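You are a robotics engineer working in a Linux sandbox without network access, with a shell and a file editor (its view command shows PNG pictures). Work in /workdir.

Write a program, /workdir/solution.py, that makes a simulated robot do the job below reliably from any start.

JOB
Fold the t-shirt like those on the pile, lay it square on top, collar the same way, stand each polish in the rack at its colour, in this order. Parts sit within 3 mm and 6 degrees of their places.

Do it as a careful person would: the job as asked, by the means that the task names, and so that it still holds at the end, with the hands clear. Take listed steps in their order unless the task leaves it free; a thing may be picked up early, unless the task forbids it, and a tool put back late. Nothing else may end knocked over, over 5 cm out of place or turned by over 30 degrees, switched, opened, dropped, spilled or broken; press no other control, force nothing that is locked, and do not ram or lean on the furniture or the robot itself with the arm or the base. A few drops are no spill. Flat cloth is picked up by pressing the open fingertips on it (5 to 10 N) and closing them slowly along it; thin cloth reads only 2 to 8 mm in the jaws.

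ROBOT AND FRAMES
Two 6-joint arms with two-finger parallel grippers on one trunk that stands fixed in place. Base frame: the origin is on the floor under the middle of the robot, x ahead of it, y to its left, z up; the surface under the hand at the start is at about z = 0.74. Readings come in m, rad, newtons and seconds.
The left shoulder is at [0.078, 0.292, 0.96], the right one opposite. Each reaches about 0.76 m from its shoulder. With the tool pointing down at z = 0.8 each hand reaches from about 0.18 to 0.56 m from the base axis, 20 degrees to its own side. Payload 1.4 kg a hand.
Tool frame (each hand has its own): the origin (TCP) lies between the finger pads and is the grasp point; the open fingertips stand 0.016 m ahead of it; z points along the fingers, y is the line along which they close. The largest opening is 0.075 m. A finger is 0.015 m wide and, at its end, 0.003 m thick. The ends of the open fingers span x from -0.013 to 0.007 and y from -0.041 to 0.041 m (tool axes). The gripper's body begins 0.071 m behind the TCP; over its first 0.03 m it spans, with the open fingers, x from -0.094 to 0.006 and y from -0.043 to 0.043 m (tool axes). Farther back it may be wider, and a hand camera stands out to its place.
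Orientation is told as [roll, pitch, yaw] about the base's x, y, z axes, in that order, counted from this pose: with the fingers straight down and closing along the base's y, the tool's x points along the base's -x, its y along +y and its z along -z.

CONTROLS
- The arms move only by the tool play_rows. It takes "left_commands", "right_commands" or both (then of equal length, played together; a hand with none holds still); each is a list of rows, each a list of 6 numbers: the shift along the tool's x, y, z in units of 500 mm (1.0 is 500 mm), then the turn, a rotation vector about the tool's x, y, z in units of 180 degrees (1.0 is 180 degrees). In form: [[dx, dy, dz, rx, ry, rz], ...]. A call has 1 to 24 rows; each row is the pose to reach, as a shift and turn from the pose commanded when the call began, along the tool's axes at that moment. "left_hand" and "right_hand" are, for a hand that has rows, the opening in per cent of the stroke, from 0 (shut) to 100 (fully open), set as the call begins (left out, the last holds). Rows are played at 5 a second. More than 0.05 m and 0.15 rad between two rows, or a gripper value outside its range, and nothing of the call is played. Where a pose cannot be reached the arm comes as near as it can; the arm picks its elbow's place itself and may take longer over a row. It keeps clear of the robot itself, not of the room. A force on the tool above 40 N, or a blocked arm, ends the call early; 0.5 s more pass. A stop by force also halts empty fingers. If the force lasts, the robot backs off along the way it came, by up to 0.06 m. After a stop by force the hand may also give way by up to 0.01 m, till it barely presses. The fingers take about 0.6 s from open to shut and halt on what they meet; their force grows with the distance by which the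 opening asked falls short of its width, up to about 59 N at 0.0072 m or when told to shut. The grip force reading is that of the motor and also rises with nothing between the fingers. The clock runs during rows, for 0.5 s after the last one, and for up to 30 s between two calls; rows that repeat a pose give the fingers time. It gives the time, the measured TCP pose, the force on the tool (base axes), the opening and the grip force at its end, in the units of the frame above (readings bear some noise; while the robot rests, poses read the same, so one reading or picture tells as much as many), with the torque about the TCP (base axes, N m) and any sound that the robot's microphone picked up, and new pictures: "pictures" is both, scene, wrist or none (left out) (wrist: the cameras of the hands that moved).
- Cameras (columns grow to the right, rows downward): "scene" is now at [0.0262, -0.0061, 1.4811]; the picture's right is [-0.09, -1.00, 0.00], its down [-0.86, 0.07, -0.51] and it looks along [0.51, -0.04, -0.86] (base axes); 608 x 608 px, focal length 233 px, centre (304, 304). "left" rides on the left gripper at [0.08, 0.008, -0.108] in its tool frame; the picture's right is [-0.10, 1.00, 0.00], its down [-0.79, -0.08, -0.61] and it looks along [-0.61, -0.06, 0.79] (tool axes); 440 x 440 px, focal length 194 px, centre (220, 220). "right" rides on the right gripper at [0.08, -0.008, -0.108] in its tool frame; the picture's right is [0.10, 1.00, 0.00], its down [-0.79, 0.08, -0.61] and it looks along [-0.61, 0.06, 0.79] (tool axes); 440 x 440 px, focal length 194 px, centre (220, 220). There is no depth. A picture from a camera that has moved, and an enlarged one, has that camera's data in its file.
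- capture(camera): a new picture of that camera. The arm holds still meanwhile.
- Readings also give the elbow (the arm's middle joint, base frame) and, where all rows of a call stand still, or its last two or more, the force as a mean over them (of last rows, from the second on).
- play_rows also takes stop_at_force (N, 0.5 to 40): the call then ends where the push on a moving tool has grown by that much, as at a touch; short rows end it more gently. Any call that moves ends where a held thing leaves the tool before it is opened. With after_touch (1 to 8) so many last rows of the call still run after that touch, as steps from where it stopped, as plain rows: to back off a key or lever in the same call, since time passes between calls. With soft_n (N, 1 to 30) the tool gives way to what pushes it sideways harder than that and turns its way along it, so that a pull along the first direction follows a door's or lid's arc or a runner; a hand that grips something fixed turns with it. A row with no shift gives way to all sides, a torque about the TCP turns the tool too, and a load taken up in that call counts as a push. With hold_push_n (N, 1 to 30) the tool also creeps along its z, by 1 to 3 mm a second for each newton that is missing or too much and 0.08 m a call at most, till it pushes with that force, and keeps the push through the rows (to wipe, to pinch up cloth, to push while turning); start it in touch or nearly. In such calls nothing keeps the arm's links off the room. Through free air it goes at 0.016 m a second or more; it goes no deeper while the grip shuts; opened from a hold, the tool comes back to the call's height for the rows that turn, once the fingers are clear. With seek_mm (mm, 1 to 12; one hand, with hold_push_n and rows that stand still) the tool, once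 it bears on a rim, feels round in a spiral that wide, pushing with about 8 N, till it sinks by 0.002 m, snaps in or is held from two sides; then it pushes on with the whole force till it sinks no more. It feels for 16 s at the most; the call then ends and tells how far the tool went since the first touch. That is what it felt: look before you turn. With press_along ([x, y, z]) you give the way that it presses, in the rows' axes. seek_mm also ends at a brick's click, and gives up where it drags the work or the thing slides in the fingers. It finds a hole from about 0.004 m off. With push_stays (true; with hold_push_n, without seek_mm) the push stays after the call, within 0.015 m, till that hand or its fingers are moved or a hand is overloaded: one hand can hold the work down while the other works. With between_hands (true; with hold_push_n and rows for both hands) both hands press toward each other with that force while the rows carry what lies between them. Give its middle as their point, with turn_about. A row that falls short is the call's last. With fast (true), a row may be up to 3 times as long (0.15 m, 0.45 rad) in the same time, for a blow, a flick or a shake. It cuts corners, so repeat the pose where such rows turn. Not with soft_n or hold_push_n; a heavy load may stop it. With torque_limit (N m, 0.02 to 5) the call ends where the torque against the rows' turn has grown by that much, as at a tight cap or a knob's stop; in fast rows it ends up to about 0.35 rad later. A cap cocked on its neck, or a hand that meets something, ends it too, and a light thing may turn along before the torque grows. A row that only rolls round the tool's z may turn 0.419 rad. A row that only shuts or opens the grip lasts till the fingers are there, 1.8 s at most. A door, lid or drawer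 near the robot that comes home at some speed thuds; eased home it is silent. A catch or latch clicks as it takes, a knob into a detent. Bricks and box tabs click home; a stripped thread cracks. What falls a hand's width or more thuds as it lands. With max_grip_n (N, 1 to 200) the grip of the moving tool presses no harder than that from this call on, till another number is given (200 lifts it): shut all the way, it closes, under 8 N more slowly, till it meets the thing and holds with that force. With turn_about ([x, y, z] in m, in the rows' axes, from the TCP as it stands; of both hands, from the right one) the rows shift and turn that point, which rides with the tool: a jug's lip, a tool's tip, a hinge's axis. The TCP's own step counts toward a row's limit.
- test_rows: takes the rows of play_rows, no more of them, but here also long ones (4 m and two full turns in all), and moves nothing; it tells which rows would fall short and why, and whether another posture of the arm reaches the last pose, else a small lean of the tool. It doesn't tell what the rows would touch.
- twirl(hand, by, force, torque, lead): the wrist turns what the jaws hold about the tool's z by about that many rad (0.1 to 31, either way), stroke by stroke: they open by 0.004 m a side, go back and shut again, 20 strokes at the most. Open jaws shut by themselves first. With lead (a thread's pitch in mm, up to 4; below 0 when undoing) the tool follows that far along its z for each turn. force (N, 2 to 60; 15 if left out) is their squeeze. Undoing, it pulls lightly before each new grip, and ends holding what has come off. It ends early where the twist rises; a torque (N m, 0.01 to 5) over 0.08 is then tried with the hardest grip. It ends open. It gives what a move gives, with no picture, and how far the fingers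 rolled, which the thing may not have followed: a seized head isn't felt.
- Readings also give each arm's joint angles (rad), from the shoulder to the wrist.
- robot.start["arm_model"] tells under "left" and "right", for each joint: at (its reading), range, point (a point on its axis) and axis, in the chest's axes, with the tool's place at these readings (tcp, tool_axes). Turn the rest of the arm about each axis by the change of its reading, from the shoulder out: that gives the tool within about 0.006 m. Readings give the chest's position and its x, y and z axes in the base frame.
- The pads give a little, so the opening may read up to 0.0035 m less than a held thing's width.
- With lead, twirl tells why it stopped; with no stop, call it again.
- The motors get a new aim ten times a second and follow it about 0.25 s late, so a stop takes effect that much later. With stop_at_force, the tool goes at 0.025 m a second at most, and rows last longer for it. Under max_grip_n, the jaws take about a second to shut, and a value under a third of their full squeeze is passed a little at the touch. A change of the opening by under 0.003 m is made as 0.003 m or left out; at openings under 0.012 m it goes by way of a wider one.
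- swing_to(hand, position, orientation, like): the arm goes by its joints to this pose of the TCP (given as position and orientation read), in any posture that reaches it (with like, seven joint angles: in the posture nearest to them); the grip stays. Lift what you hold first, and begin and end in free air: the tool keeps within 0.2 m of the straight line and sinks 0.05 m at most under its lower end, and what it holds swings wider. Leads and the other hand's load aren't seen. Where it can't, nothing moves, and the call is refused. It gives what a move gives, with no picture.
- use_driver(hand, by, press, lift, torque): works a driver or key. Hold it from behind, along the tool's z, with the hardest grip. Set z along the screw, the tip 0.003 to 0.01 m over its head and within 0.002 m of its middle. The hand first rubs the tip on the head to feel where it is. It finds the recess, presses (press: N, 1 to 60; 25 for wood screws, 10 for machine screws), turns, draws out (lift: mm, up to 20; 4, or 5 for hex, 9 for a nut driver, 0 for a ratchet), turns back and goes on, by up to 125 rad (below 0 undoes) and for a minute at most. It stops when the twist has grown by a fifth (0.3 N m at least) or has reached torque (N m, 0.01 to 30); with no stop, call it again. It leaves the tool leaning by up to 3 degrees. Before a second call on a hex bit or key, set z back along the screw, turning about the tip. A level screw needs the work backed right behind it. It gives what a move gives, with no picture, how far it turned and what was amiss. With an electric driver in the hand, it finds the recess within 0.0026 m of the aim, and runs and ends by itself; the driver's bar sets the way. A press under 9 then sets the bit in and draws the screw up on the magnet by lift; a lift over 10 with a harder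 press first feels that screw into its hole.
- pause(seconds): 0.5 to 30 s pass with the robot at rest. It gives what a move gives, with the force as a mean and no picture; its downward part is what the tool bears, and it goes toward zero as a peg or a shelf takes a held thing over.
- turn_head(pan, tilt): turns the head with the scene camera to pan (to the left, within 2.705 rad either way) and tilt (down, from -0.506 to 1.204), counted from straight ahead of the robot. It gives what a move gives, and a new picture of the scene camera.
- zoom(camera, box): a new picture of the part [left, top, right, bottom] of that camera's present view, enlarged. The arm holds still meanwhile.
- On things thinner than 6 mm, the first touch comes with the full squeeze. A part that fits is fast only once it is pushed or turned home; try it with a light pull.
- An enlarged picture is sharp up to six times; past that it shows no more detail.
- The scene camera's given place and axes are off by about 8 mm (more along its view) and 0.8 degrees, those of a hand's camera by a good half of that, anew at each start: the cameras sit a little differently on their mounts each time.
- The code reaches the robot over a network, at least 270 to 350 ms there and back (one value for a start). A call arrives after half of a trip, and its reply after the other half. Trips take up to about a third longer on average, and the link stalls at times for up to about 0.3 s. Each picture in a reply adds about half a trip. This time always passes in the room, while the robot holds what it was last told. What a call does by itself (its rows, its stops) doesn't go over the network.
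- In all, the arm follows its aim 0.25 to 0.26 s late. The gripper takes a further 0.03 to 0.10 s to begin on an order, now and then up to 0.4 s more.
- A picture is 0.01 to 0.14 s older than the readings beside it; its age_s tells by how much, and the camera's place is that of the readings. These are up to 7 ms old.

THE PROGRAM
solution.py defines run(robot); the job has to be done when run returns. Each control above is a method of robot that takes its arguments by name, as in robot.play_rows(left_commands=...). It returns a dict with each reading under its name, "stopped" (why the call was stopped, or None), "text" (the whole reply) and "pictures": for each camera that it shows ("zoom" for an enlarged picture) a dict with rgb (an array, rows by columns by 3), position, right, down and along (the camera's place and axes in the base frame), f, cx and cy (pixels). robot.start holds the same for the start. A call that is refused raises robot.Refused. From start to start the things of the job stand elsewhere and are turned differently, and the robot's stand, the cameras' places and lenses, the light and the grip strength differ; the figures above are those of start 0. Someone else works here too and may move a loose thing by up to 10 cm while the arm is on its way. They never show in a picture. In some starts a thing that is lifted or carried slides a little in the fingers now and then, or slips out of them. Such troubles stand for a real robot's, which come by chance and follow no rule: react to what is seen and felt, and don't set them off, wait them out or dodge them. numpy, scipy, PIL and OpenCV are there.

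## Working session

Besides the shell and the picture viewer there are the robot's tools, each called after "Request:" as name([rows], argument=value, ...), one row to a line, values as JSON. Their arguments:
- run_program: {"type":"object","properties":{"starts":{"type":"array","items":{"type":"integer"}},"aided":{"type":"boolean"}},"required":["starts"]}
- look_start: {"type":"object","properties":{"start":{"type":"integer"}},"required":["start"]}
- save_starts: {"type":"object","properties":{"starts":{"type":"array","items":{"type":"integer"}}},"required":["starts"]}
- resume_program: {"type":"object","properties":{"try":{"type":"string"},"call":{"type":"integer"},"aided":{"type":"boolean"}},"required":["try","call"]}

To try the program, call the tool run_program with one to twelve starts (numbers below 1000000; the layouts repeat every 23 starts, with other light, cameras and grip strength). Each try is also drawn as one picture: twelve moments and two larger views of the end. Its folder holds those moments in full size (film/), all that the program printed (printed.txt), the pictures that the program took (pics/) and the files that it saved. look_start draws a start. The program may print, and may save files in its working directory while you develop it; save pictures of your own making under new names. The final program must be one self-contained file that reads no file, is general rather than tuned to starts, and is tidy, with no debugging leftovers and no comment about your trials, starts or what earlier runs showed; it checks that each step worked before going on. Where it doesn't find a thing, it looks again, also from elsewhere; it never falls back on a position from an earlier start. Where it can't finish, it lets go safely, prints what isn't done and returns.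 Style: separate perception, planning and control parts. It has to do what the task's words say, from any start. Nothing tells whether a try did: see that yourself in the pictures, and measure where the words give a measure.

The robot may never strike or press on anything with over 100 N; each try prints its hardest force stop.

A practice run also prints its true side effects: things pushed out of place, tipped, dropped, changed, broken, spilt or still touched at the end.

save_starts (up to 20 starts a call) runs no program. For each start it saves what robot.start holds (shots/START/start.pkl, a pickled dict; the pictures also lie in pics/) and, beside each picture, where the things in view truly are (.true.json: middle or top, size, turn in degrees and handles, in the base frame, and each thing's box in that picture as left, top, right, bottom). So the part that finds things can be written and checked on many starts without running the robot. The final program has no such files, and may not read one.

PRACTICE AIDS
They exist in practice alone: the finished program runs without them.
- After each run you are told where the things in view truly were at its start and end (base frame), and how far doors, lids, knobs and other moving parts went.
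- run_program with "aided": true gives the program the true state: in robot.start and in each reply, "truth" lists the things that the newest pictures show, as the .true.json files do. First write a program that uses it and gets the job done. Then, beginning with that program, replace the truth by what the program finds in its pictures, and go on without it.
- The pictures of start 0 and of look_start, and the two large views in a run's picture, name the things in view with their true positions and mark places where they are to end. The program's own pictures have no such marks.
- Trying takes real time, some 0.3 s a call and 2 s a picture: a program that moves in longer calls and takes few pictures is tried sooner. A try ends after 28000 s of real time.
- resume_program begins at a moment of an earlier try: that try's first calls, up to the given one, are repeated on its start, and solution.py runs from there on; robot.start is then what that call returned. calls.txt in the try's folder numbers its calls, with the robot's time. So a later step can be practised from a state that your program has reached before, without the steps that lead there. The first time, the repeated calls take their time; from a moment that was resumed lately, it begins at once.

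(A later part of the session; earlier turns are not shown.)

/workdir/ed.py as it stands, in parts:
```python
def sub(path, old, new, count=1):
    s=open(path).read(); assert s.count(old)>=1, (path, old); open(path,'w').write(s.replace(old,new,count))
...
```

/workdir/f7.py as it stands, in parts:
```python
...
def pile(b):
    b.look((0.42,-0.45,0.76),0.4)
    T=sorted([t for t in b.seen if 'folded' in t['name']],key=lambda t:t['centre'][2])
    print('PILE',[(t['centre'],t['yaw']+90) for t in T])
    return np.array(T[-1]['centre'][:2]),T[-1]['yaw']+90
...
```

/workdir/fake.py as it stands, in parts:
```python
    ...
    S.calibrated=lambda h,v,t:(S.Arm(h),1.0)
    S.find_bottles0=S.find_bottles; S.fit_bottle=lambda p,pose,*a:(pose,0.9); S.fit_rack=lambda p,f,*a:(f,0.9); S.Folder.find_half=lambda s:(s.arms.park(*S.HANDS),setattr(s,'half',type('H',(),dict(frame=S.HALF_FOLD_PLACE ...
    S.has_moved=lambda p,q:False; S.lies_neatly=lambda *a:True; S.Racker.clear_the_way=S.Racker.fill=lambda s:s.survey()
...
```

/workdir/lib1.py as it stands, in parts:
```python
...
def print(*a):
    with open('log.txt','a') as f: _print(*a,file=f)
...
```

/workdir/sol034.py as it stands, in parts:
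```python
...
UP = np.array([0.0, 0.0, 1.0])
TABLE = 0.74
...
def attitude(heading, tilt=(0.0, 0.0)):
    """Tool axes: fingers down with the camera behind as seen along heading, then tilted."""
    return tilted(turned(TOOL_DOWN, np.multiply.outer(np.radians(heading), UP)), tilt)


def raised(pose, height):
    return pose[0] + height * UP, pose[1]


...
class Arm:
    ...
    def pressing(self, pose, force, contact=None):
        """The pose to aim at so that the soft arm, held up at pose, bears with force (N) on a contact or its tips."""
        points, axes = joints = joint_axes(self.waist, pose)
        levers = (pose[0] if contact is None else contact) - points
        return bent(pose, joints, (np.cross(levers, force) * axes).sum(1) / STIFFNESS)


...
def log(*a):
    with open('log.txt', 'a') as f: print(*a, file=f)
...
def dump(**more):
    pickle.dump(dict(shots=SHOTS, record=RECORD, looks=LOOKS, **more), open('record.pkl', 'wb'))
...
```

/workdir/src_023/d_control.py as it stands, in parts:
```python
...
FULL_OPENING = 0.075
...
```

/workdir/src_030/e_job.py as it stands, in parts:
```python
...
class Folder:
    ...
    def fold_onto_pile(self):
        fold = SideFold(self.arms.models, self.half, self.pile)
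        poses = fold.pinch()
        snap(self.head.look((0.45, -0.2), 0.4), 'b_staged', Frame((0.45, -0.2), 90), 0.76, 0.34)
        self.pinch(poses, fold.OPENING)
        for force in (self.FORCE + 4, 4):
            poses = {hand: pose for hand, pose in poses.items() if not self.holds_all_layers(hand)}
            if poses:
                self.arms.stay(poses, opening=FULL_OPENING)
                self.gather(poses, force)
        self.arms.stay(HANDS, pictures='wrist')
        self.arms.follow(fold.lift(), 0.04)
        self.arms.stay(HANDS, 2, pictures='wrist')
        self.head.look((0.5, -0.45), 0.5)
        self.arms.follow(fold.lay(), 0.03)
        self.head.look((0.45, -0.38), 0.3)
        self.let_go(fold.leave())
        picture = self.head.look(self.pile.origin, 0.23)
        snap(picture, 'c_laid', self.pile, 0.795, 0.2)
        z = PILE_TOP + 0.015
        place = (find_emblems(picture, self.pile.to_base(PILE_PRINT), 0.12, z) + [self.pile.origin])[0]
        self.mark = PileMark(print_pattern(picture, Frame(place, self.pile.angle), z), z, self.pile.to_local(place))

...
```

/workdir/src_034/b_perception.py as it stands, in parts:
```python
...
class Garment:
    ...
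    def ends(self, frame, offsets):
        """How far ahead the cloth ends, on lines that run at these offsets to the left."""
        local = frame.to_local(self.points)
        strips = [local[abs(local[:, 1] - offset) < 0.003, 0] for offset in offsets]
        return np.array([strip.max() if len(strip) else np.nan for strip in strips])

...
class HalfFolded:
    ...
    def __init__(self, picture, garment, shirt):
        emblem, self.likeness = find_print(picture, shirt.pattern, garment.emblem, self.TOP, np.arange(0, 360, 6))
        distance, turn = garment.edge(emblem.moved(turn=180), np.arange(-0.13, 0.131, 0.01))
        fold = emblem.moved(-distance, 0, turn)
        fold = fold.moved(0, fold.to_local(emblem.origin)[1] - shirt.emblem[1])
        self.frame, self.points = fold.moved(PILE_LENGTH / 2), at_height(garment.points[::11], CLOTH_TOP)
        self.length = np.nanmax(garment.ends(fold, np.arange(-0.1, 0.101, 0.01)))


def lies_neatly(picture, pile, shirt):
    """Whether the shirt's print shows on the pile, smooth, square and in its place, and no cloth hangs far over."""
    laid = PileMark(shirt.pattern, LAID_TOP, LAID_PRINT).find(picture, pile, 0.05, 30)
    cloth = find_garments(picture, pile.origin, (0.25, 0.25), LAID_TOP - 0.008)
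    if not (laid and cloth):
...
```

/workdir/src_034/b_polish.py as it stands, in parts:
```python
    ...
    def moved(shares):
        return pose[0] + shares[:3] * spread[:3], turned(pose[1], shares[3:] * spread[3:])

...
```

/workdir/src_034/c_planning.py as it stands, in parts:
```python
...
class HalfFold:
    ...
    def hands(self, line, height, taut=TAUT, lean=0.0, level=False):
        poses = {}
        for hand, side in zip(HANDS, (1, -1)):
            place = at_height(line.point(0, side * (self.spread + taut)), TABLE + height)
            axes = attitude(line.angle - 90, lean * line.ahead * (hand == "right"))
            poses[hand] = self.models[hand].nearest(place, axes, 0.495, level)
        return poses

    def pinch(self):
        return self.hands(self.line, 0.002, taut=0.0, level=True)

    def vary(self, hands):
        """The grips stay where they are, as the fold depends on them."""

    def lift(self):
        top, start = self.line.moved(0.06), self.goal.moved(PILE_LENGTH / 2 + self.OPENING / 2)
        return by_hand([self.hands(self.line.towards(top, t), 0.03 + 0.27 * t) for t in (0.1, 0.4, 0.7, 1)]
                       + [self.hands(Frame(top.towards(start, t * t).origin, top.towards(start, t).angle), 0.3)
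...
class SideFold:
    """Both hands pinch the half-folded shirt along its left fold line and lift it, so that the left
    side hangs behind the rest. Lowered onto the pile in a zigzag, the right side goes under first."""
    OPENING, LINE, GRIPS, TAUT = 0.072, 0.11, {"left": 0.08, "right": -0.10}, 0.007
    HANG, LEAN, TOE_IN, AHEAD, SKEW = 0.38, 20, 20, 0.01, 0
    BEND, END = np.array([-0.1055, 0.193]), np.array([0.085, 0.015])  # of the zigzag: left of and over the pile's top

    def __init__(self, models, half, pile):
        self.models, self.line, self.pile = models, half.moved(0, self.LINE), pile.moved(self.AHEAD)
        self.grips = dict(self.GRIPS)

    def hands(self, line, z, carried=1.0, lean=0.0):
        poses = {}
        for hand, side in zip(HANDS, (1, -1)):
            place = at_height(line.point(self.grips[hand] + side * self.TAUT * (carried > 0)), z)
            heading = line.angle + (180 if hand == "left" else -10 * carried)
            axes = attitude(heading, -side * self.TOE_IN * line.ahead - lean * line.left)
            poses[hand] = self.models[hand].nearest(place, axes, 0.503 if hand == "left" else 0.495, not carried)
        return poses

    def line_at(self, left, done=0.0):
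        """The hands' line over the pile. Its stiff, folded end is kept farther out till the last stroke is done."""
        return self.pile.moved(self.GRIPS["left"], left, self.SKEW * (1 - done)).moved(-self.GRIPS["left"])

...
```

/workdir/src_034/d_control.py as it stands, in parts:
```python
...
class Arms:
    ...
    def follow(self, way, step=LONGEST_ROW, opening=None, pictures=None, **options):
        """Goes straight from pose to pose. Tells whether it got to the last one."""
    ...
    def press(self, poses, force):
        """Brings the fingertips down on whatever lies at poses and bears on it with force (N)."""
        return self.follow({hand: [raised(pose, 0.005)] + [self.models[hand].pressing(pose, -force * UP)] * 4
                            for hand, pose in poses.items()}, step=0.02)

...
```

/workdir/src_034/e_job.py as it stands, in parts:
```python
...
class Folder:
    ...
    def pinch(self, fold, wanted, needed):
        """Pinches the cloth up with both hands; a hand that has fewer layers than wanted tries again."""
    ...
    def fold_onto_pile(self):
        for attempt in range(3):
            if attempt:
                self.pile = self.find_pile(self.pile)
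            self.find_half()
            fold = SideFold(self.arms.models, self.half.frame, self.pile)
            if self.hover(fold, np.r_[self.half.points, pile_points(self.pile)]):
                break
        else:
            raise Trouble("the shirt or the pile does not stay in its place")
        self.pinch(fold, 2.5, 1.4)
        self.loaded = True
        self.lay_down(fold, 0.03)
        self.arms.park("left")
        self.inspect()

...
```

View /workdir/m.png

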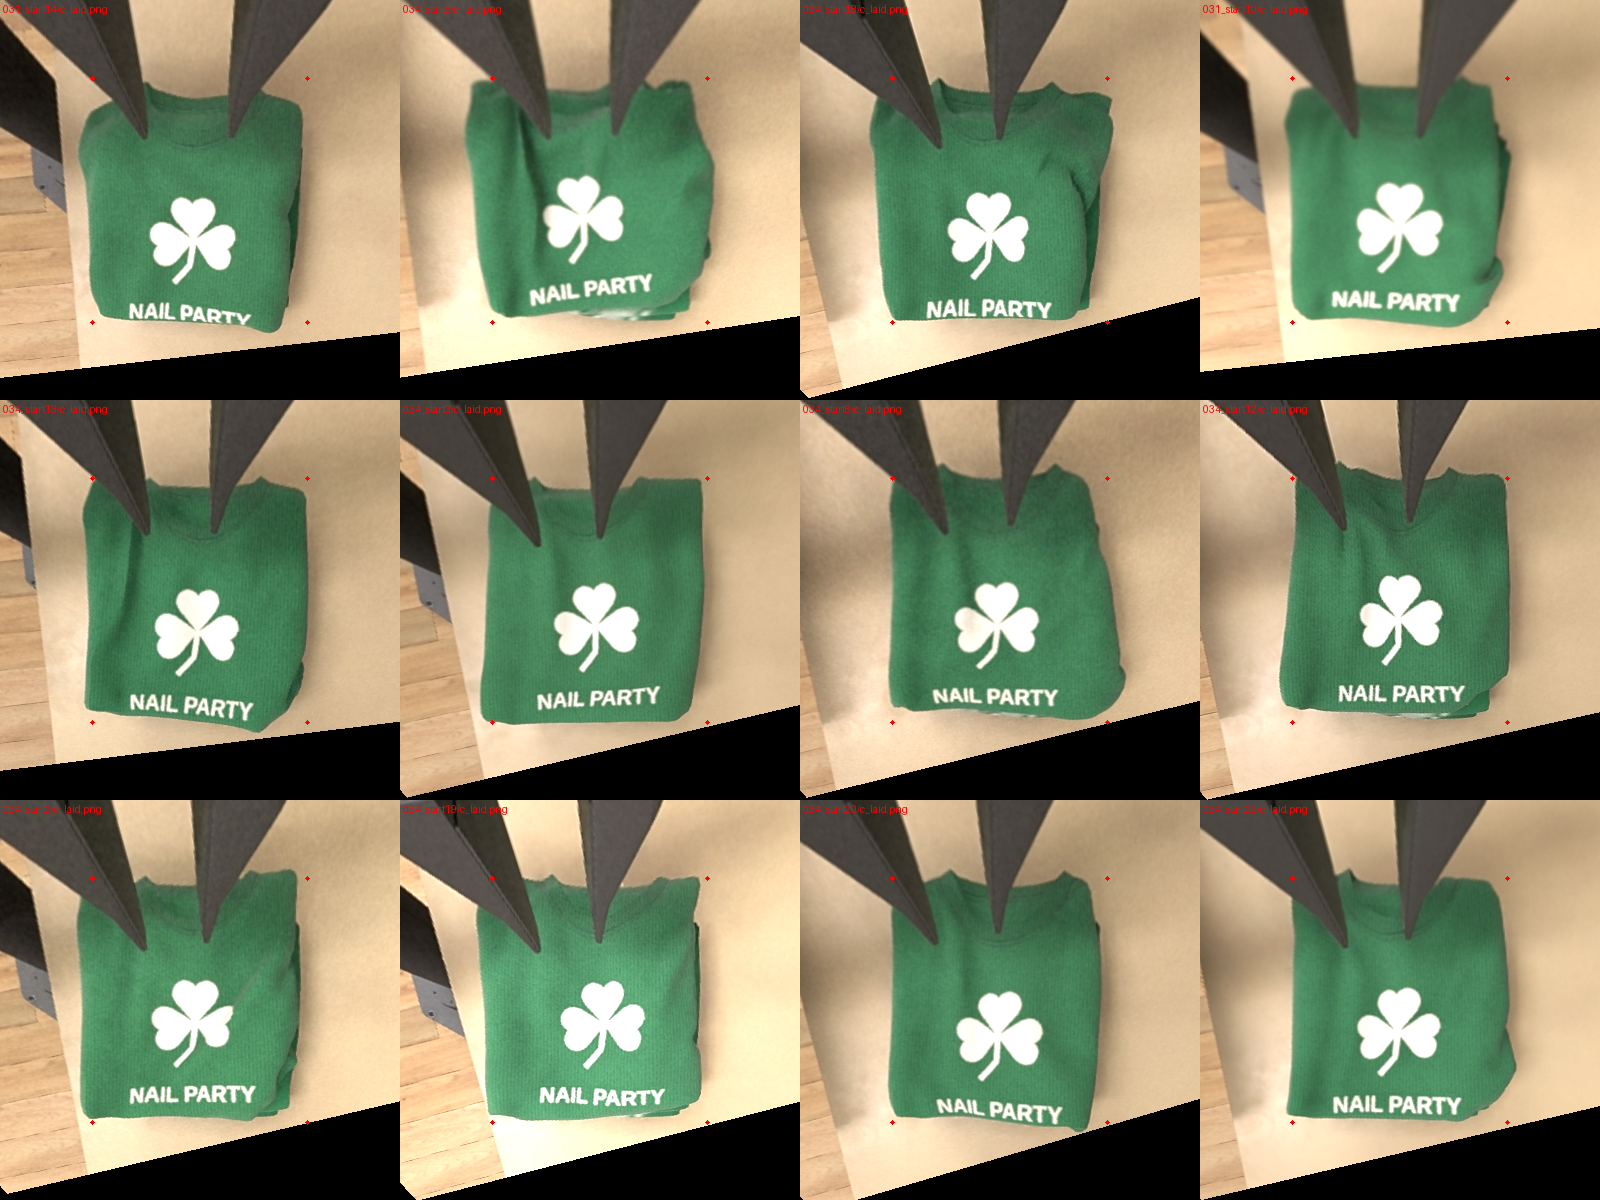

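```bash
cd /workdir; python3 - <<'E'
from ed import *
sub('src/b_perception.py','''        self.length = np.nanmax(garment.ends(fold, np.arange(-0.1, 0.101, 0.01)))
''','''        self.length = np.nanmax(garment.ends(fold, np.arange(-0.1, 0.101, 0.01)))
        self.garment = garment

    def end_at(self, left):
        """How far ahead of the middle the cloth ends, so far to the left of it."""
        return np.nan_to_num(self.garment.ends(self.frame, [left])[0])
''')
sub('src/c_planning.py','''    OPENING, LINE, GRIPS, TAUT = 0.072, 0.11, {"left": 0.08, "right": -0.10}, 0.007
    HANG, LEAN, TOE_IN, AHEAD, SKEW = 0.38, 20, 20, 0.01, 0
''','''    OPENING, LINE, TAUT, HANG, AHEAD = 0.072, 0.11, 0.007, 0.38, 0.01
    LEFT_GRIPS, RIGHT_GRIP, MARGIN = (0.067, 0.08), -0.1, 0.014  # the left hand keeps this far inside the cloth's end
    LEAN, TOE_IN, CANT, SKEW = 20, 20, 3, 7
''')
sub('src/c_planning.py','''        self.models, self.line, self.pile = models, half.moved(0, self.LINE), pile.moved(self.AHEAD)
        self.grips = dict(self.GRIPS)
''','''        self.models, self.line, self.pile = models, half.frame.moved(0, self.LINE), pile.moved(self.AHEAD)
        end = half.end_at(self.LINE + FULL_OPENING / 2)
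        self.grips = {"left": np.clip(end - self.MARGIN, *self.LEFT_GRIPS), "right": self.RIGHT_GRIP}
        log('GRIP', round(end, 3), self.grips)  #DBG
''')
sub('src/c_planning.py','''            axes = attitude(heading, -side * self.TOE_IN * line.ahead - lean * line.left)
''','''            cant = self.CANT if hand == "left" and not carried else 0
            axes = attitude(heading, -side * self.TOE_IN * line.ahead - (lean + cant) * line.left)
''')
sub('src/c_planning.py','''self.pile.moved(self.GRIPS["left"], left, self.SKEW * (1 - done)).moved(-self.GRIPS["left"])''','''self.pile.moved(self.grips["left"], left, self.SKEW * (1 - done)).moved(-self.grips["left"])''')
sub('src/c_planning.py','''    def pinch(self):
        return self.hands(self.line, TABLE + 0.004, carried=0.0)

    def vary(self, hands):
        """Moves these hands' grips on to cloth that still lies flat."""
        for hand in hands:
            self.grips[hand] = self.GRIPS[hand] * (0.75 if self.grips[hand] == self.GRIPS[hand] else 1)
''','''    def pinch(self):
        """The left hand is canted, so that its outer finger bears hard enough to hold the lower layer too."""
        return self.hands(self.line, TABLE + 0.004, carried=0.0)

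    def vary(self, hands):
        """Moves these hands' grips a little farther from the cloth's ends."""
        for hand in hands:
            self.grips[hand] *= 0.88
''')
sub('src/d_control.py','''        return self.follow({hand: [raised(pose, 0.005)] + [self.models[hand].pressing(pose, -force * UP)] * 4
                            for hand, pose in poses.items()}, step=0.02)''','''        return self.follow({hand: [raised(pose, 0.005), raised(pose, -0.006)] + [self.models[hand].pressing(pose, -force * UP)] * 4
                            for hand, pose in poses.items()}, step=0.02)''')
sub('src/e_job.py','SideFold(self.arms.models, self.half.frame, self.pile)','SideFold(self.arms.models, self.half, self.pile)')
sub('fake.py',"dict(frame=S.HALF_FOLD_PLACE,points=s.shirt.points)","dict(frame=S.HALF_FOLD_PLACE,points=s.shirt.points,end_at=lambda l:0.07)")
E
cat > x12.py <<'E'
_run = run
def run(robot):
    LIMIT[0] = 1000
    try: _run(robot)
    except BaseException: log(traceback.format_exc()); print(traceback.format_exc()[-300:])
    dump()
E
./mk.sh x12.py; python3 fake.py 2 3 18; cat src/b_polish.py
```

```text
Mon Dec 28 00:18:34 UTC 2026
start 2
Done: getting ready.
Done: making room for the shirt.
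Done: folding the shirt onto the pile.
Done: leaving the pile in its place.
Done: standing the polishes in the rack.
  time 283
start 3
Done: getting ready.
Done: making room for the shirt.
Done: folding the shirt onto the pile.
Done: leaving the pile in its place.
Done: standing the polishes in the rack.
  time 300
start 18
Done: getting ready.
Done: making room for the shirt.
Done: folding the shirt onto the pile.
Done: leaving the pile in its place.
Done: standing the polishes in the rack.
  time 278


RACK_TOP, RACK_SIZE = TABLE + 0.02, np.array([0.15, 0.11])
HOLES = np.array([(0.05, 0.032), (0.0, 0.032), (-0.05, 0.032), (0.025, -0.0202), (-0.025, -0.0202)])
DOTS, HOLE_RADIUS, HOLE_DEPTH, DOT_RADIUS = HOLES - (0.0, 0.0225), 0.0126, 0.01, 0.006
BOTTLE_HEIGHT, BOTTLE_RADIUS, CAP_RADIUS, LABEL = 0.052, 0.012, 0.0075, (0.0118, 0.0212)
BOTTLE_SPREAD = np.array([0.003, 0.003, 0.003, 0.025, 0.025, 0.0])
POLISH_AREA = Frame((0.48, 0.25), 0), 0.34, 0.33


def hue(colours):
    return normalised(np.nan_to_num(colours, nan=1.0) + np.float32(0.05))


def peaks(scores, apart, least):
    """The cells of a map that are the highest within so many cells, the highest first."""
    cells = np.argwhere((scores == ndimage.maximum_filter(scores, 2 * apart + 1)) & (scores > least))
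    return [tuple(cell) for cell in sorted(cells, key=lambda cell: -scores[tuple(cell)])]


def spot_kernel(spots, radius, angle, step):
    """A filter that takes the mean over round spots on the rack, turned by angle."""
    reach = int(0.09 / step)
    kernel = np.zeros((2 * reach + 1,) * 2, np.float32)
    for row, column in np.rint(Frame((0, 0), angle).to_base(spots) / step).astype(int) + reach:
        cv2.circle(kernel, (int(column), int(row)), round(radius / step), 1, -1)
    return kernel / kernel.sum()


def search_rack(picture, area, last):
    """The frame in which holes and dots stand out from the wood in the rack's pattern, and how well they do.
    As bottles hide the pattern, the frame in which the rack was last seen is favoured."""
    step = 0.002
    places = grid(*area, step)
    colours = np.nan_to_num(picture.colours(at_height(places, RACK_TOP)), nan=1.0)
    wood = cv2.medianBlur(np.clip(128 * colours, 0, 255).astype(np.uint8), 25) / np.float32(128)
    painted = np.minimum(length(hue(colours) - hue(wood)) / 0.12, 1)
    unlike = np.maximum(painted, np.clip(3 - 3 * length(colours) / (length(wood) + 0.01), 0, 1))
    bare = np.r_[HOLES + (0.025, 0), HOLES - (0.025, 0), DOTS + (0.013, 0), DOTS - (0.013, 0)]
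    found = []
    for angle in range(0, 360, 4):
        scores = (cv2.filter2D(painted, -1, 0.5 * spot_kernel(DOTS, 0.003, angle, step))
                  + cv2.filter2D(unlike, -1, 0.5 * spot_kernel(HOLES, 0.009, angle, step) - spot_kernel(bare, 0.002, angle, step)))
        if last and abs(wrap(angle - last.angle)) < 10:
            scores += 0.2 * (length(places - last.origin) < 0.012)
        cell = np.unravel_index(scores.argmax(), scores.shape)
        found.append((Frame(places[cell], angle + area[0].angle), scores[cell]))
    return max(found, key=lambda pair: pair[1])


def rings(middles, radius, angles):
    """Points on level circles, with the tangent at each."""
    points = np.reshape(middles, (-1, 1, 3)) + at_height(radius * unit(angles), 0.0)
    return points.reshape(-1, 3), np.tile(at_height(unit(angles + 90), 0.0), (len(points), 1))


def joined(parts):
    return tuple(np.concatenate(column) for column in zip(*parts))


def rack_outline(sides=False):
    """Points and tangents on the rims of the holes and dots, and if asked on the edges of the rack's top."""
    points, normals = outline_points(RACK_SIZE / 2 * [(1, 1), (-1, 1), (-1, -1), (1, -1)], 0.007, 0.01)
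    return joined([rings(at_height(HOLES, 0.0), HOLE_RADIUS, np.arange(0, 360, 12)),
                   rings(at_height(DOTS, 0.0007), DOT_RADIUS, np.arange(0, 360, 15))]
                  + [(at_height(points, 0.0), np.cross(UP, at_height(normals, 0.0)))] * sides)


def bottle_outline(viewpoint):
    """The edges of a bottle's foot, label and cap, and its sides, as seen from a point in its own axes."""
    facing, label = bearing(viewpoint), BOTTLE_RADIUS + 0.0003
    parts = [rings(height * UP, radius, facing + np.linspace(-65, 65, count)) for height, radius, count in
             ((0.0004, BOTTLE_RADIUS - 0.0007, 21), (LABEL[0], label, 11), (LABEL[1], label, 11), (0.03, CAP_RADIUS, 11))]
    parts.append(rings(BOTTLE_HEIGHT * UP, CAP_RADIUS - 0.001, facing + np.linspace(135, 225, 7)))
    for radius, heights in ((BOTTLE_RADIUS, (0.003, 0.009)), (label, (0.013, 0.02)), (CAP_RADIUS, (0.032, 0.0355))):
        graze = np.degrees(np.arccos(radius / length(viewpoint[:2])))
        sides, _ = rings(np.outer(np.linspace(*heights, 7), UP), radius, facing + np.array([-graze, graze]))
        parts.append((sides, np.tile(UP, (len(sides), 1))))
    return joined(parts)


def edge_planes(picture, points, tangents, reach):
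    """Looks for the edge within reach of each point of an outline.

    Gives which points have one, and the normals of the planes through the camera that touch those edges."""
    rays = points - picture.position
    across = normalised(np.cross(tangents, rays))
    pixel = length(rays).mean() / picture.focal
    blur, offsets = max(pixel, reach / 6), np.linspace(-1.5 * reach, 1.5 * reach, 61)
    lines = rays[:, None] + offsets[:, None] * across[:, None]
    colours = np.mean([picture.colours(picture.position + lines + along * tangents[:, None])
                       for along in np.linspace(-0.0006, 0.0006, 5)], 0)
    sigma = blur / (offsets[1] - offsets[0])
    slopes = ndimage.gaussian_filter1d(hue(colours) * 2 + np.sqrt(colours), sigma, axis=1, order=1, mode="nearest")
    steps = np.nan_to_num(2.5 * sigma * length(slopes))
    summit = (steps >= ndimage.maximum_filter1d(steps, 5, axis=1)) & (abs(offsets) <= reach) & (steps > 0.025)
    best = (summit * np.sqrt(steps) * np.exp(-0.5 * (offsets / reach) ** 2)).argmax(1)
    rows = np.nonzero(summit.any(1))[0]
    return rows, normalised(np.cross(tangents[rows], lines[rows, best[rows]]))


def fit_outline(picture, pose, outline, spread, reaches):
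    """Moves a thing till its outline lies on edges in the picture; spread tells how far it is likely to be off.

    Gives its pose and the share of the outline that was found."""
    def moved(shares):
        return pose[0] + shares[:3] * spread[:3], turned(pose[1], shares[3:] * spread[3:])

    (points, tangents), shares = outline, np.zeros(6)
    for reach in reaches:
        place, axes = moved(shares)
        rows, planes = edge_planes(picture, place + points @ axes.T, tangents @ axes.T, reach)

        def misses(shares):
            place, axes = moved(shares)
            return ((place + points[rows] @ axes.T - picture.position) * planes).sum(1) / (0.2 * reach)

        def residuals(shares):
            off = misses(shares)
            return np.r_[off / np.sqrt(1 + off ** 2 / 2), shares]

        shares = optimize.least_squares(residuals, shares, max_nfev=12).x
    return moved(shares), np.sum(abs(misses(shares)) < 2) / len(points)


def flat_pose(frame, z):
    return at_height(frame.origin, z), turned(np.eye(3), np.radians(frame.angle) * UP)


def rim_of(rack, hole):
    """The middle of a hole's rim, given the rack's pose."""
    return rack[0] + rack[1] @ np.r_[HOLES[hole], 0.0]


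class Rack:
    """The rack's frame, and how much of its outline was seen there."""

    def __init__(self, picture, last=None):
        frame, self.likeness = search_rack(picture, POLISH_AREA, last)
        (place, axes), _ = fit_outline(picture, flat_pose(frame, RACK_TOP), rack_outline(),
                                       np.array([0.01, 0.01, 0, 0, 0, 0.1]), (0.005, 0.003, 0.002))
        self.frame = Frame(place, bearing(axes[:, 0]))
        self.seats = at_height(self.frame.to_base(HOLES), RACK_TOP - HOLE_DEPTH)
        self.colours = picture.colours(at_height(self.frame.to_base(DOTS), RACK_TOP)[None])[0]

    def covers(self, place, margin=0.0):
        return (abs(self.frame.to_local(place)) < RACK_SIZE / 2 + margin).all(-1)


def find_bottles(picture):
    """The bottles that stand on the table, told by their white caps: the place and the colour of each."""
    places = grid(*POLISH_AREA, 0.002)
    away = unit(bearing(places - picture.position[:2]))

    def seen(beyond, aside, height):
        return picture.colours(at_height(places + beyond * away + aside * away[..., ::-1] * (-1, 1), TABLE + height))

    def white(*where):
        colours = np.nan_to_num(seen(*where))
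        return np.clip(6 * (colours[..., 2] - colours[..., 0]), 0, 1) * (colours[..., 0] > 0.7)

    def unlike_table(*where):
        return np.minimum(length(np.nan_to_num(seen(*where), nan=1.0) - 1) / 0.4, 1)

    cap = np.mean([white(0, aside, height) for aside in (-0.0045, 0.0045) for height in (0.036, 0.045, 0.053)], 0)
    round_cap = np.mean([white(0, -0.0115, 0.048), white(0, 0.0115, 0.048), white(0.008, 0, 0.056)], 0)
    body = np.mean([unlike_table(0, aside, height) for aside in (-0.009, 0.009) for height in (0.004, 0.024)], 0)
    scores = ndimage.gaussian_filter(cap - 0.7 * round_cap + 0.5 * (body - 1), 1)
    shoulder = np.median([seen(-0.011, aside, 0.0255) for aside in (-0.004, 0, 0.004)], 0)
    return [(at_height(places[cell], TABLE), shoulder[cell], scores[cell]) for cell in peaks(scores, 10, 0.55)]


def in_sight(picture, points, balls):
    """Which points are in the picture and not hidden by balls, given as rows of middle and radius."""
    pixels = picture.pixels(points)
    rays, middles = normalised(points - picture.position), balls[:, :3] - picture.position
    hidden = (length(np.cross(rays[:, None], middles)) < balls[:, 3]) & (rays @ middles.T < length(points - picture.position)[:, None])
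    return ((pixels > 8) & (pixels < picture.rgb.shape[0] - 8)).all(1) & ~hidden.any(1)


def shifted_onto_edges(picture, pose, outline, shifts):
    """A thing's pose after the one of some shifts that brings most of its outline onto edges in the picture."""
    points, tangents = pose[0] + outline[0] @ pose[1].T, outline[1] @ pose[1].T
    shades = hue(picture.rgb) * 2 + np.sqrt(picture.rgb)
    along = normalised(picture.pixels(points + 0.001 * tangents) - picture.pixels(points))
    pixels = picture.pixels(points + shifts[:, None]).astype(np.float32)
    right, down = (cv2.remap(ndimage.gaussian_filter(shades, (1.2, 1.2, 0), order + (0,)), pixels, None, cv2.INTER_LINEAR)
                   for order in ((0, 1), (1, 0)))
    strengths = np.minimum(length(right * along[:, 1:] - down * along[:, :1]), 0.03)
    return pose[0] + shifts[strengths.sum(1).argmax()], pose[1]


def shifts_within(reaches, step):
    return np.stack(np.meshgrid(*(step * np.arange(-round(reach / step), round(reach / step) + 1) for reach in reaches)),
                    -1).reshape(-1, 3)


def fit_bottle(picture, pose, reaches):
    """A bottle's pose within reach of a guess in x, y and z, and the share of its outline that was found."""
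    outline = bottle_outline((picture.position - pose[0]) @ pose[1])
    ray = normalised(pose[0] + 0.02 * UP - picture.position)
    shifts = shifts_within(reaches, 0.001)
    if reaches[2]:
        shifts = shifts[abs(shifts @ ray) < 0.0006]
    return fit_outline(picture, shifted_onto_edges(picture, pose, outline, shifts), outline, BOTTLE_SPREAD,
                       (0.002, 0.0012, 0.0006))


def refit_bottle(close_up, pose):
    outline = bottle_outline((close_up.position - pose[0]) @ pose[1])
    return fit_outline(close_up, pose, outline, BOTTLE_SPREAD, (0.003, 0.0015, 0.0006))


def fit_rack(picture, pose, balls, rise):
    """The rack's pose near a guess whose height may be off by rise, and the share that was found of what
    balls leave in sight of it."""
    def outline(pose):
        points, tangents = rack_outline(sides=True)
        seen = in_sight(picture, pose[0] + points @ pose[1].T, balls)
        return points[seen], tangents[seen]

    if len(outline(pose)[0]) < 30:
        return pose, 0.0
    pose = shifted_onto_edges(picture, pose, outline(pose), shifts_within((0.016, 0.016, rise), 0.0015))
    return fit_outline(picture, pose, outline(pose), np.array([0.003, 0.003, rise / 2, 0.02, 0.02, 0.02]), (0.003, 0.002, 0.0012))


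def hiding(hand, feet):
    """Balls that cover the fingers and the bottles with these feet."""
    return np.array([np.r_[backed(hand, back)[0], 0.016 + 0.4 * back] for back in (0.01, 0.03, 0.06)]
                    + [np.r_[foot + height * UP, radius] for foot in feet
                       for height, radius in ((0.011, 0.0155), (0.022, 0.0145), (0.035, 0.011), (0.047, 0.012))])


def bottles_by_colour(picture, rack, colours):
    """Where the foot of each bottle that is seen stands, by the number of its hole."""
    found = find_bottles(picture)[:len(colours) + 2]
    if not found:
        return {}
    unlike = length(hue(colours)[:, None] - hue(np.array([bottle[1] for bottle in found])))
    feet = {}
    for hole, index in zip(*optimize.linear_sum_assignment(unlike - 0.2 * np.array([bottle[2] for bottle in found]))):
        if unlike[hole, index] < 0.2:
            cap = picture.pixels(found[index][0] + 0.044 * UP)
            seated, on_top = (at_height(picture.on_level(cap, z + 0.044), z) for z in (RACK_TOP - HOLE_DEPTH, RACK_TOP))
            feet[hole] = (seated if length(rack.seats - seated).min() < 0.007
                          else on_top if rack.covers(on_top) else found[index][0])
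    return feet
```

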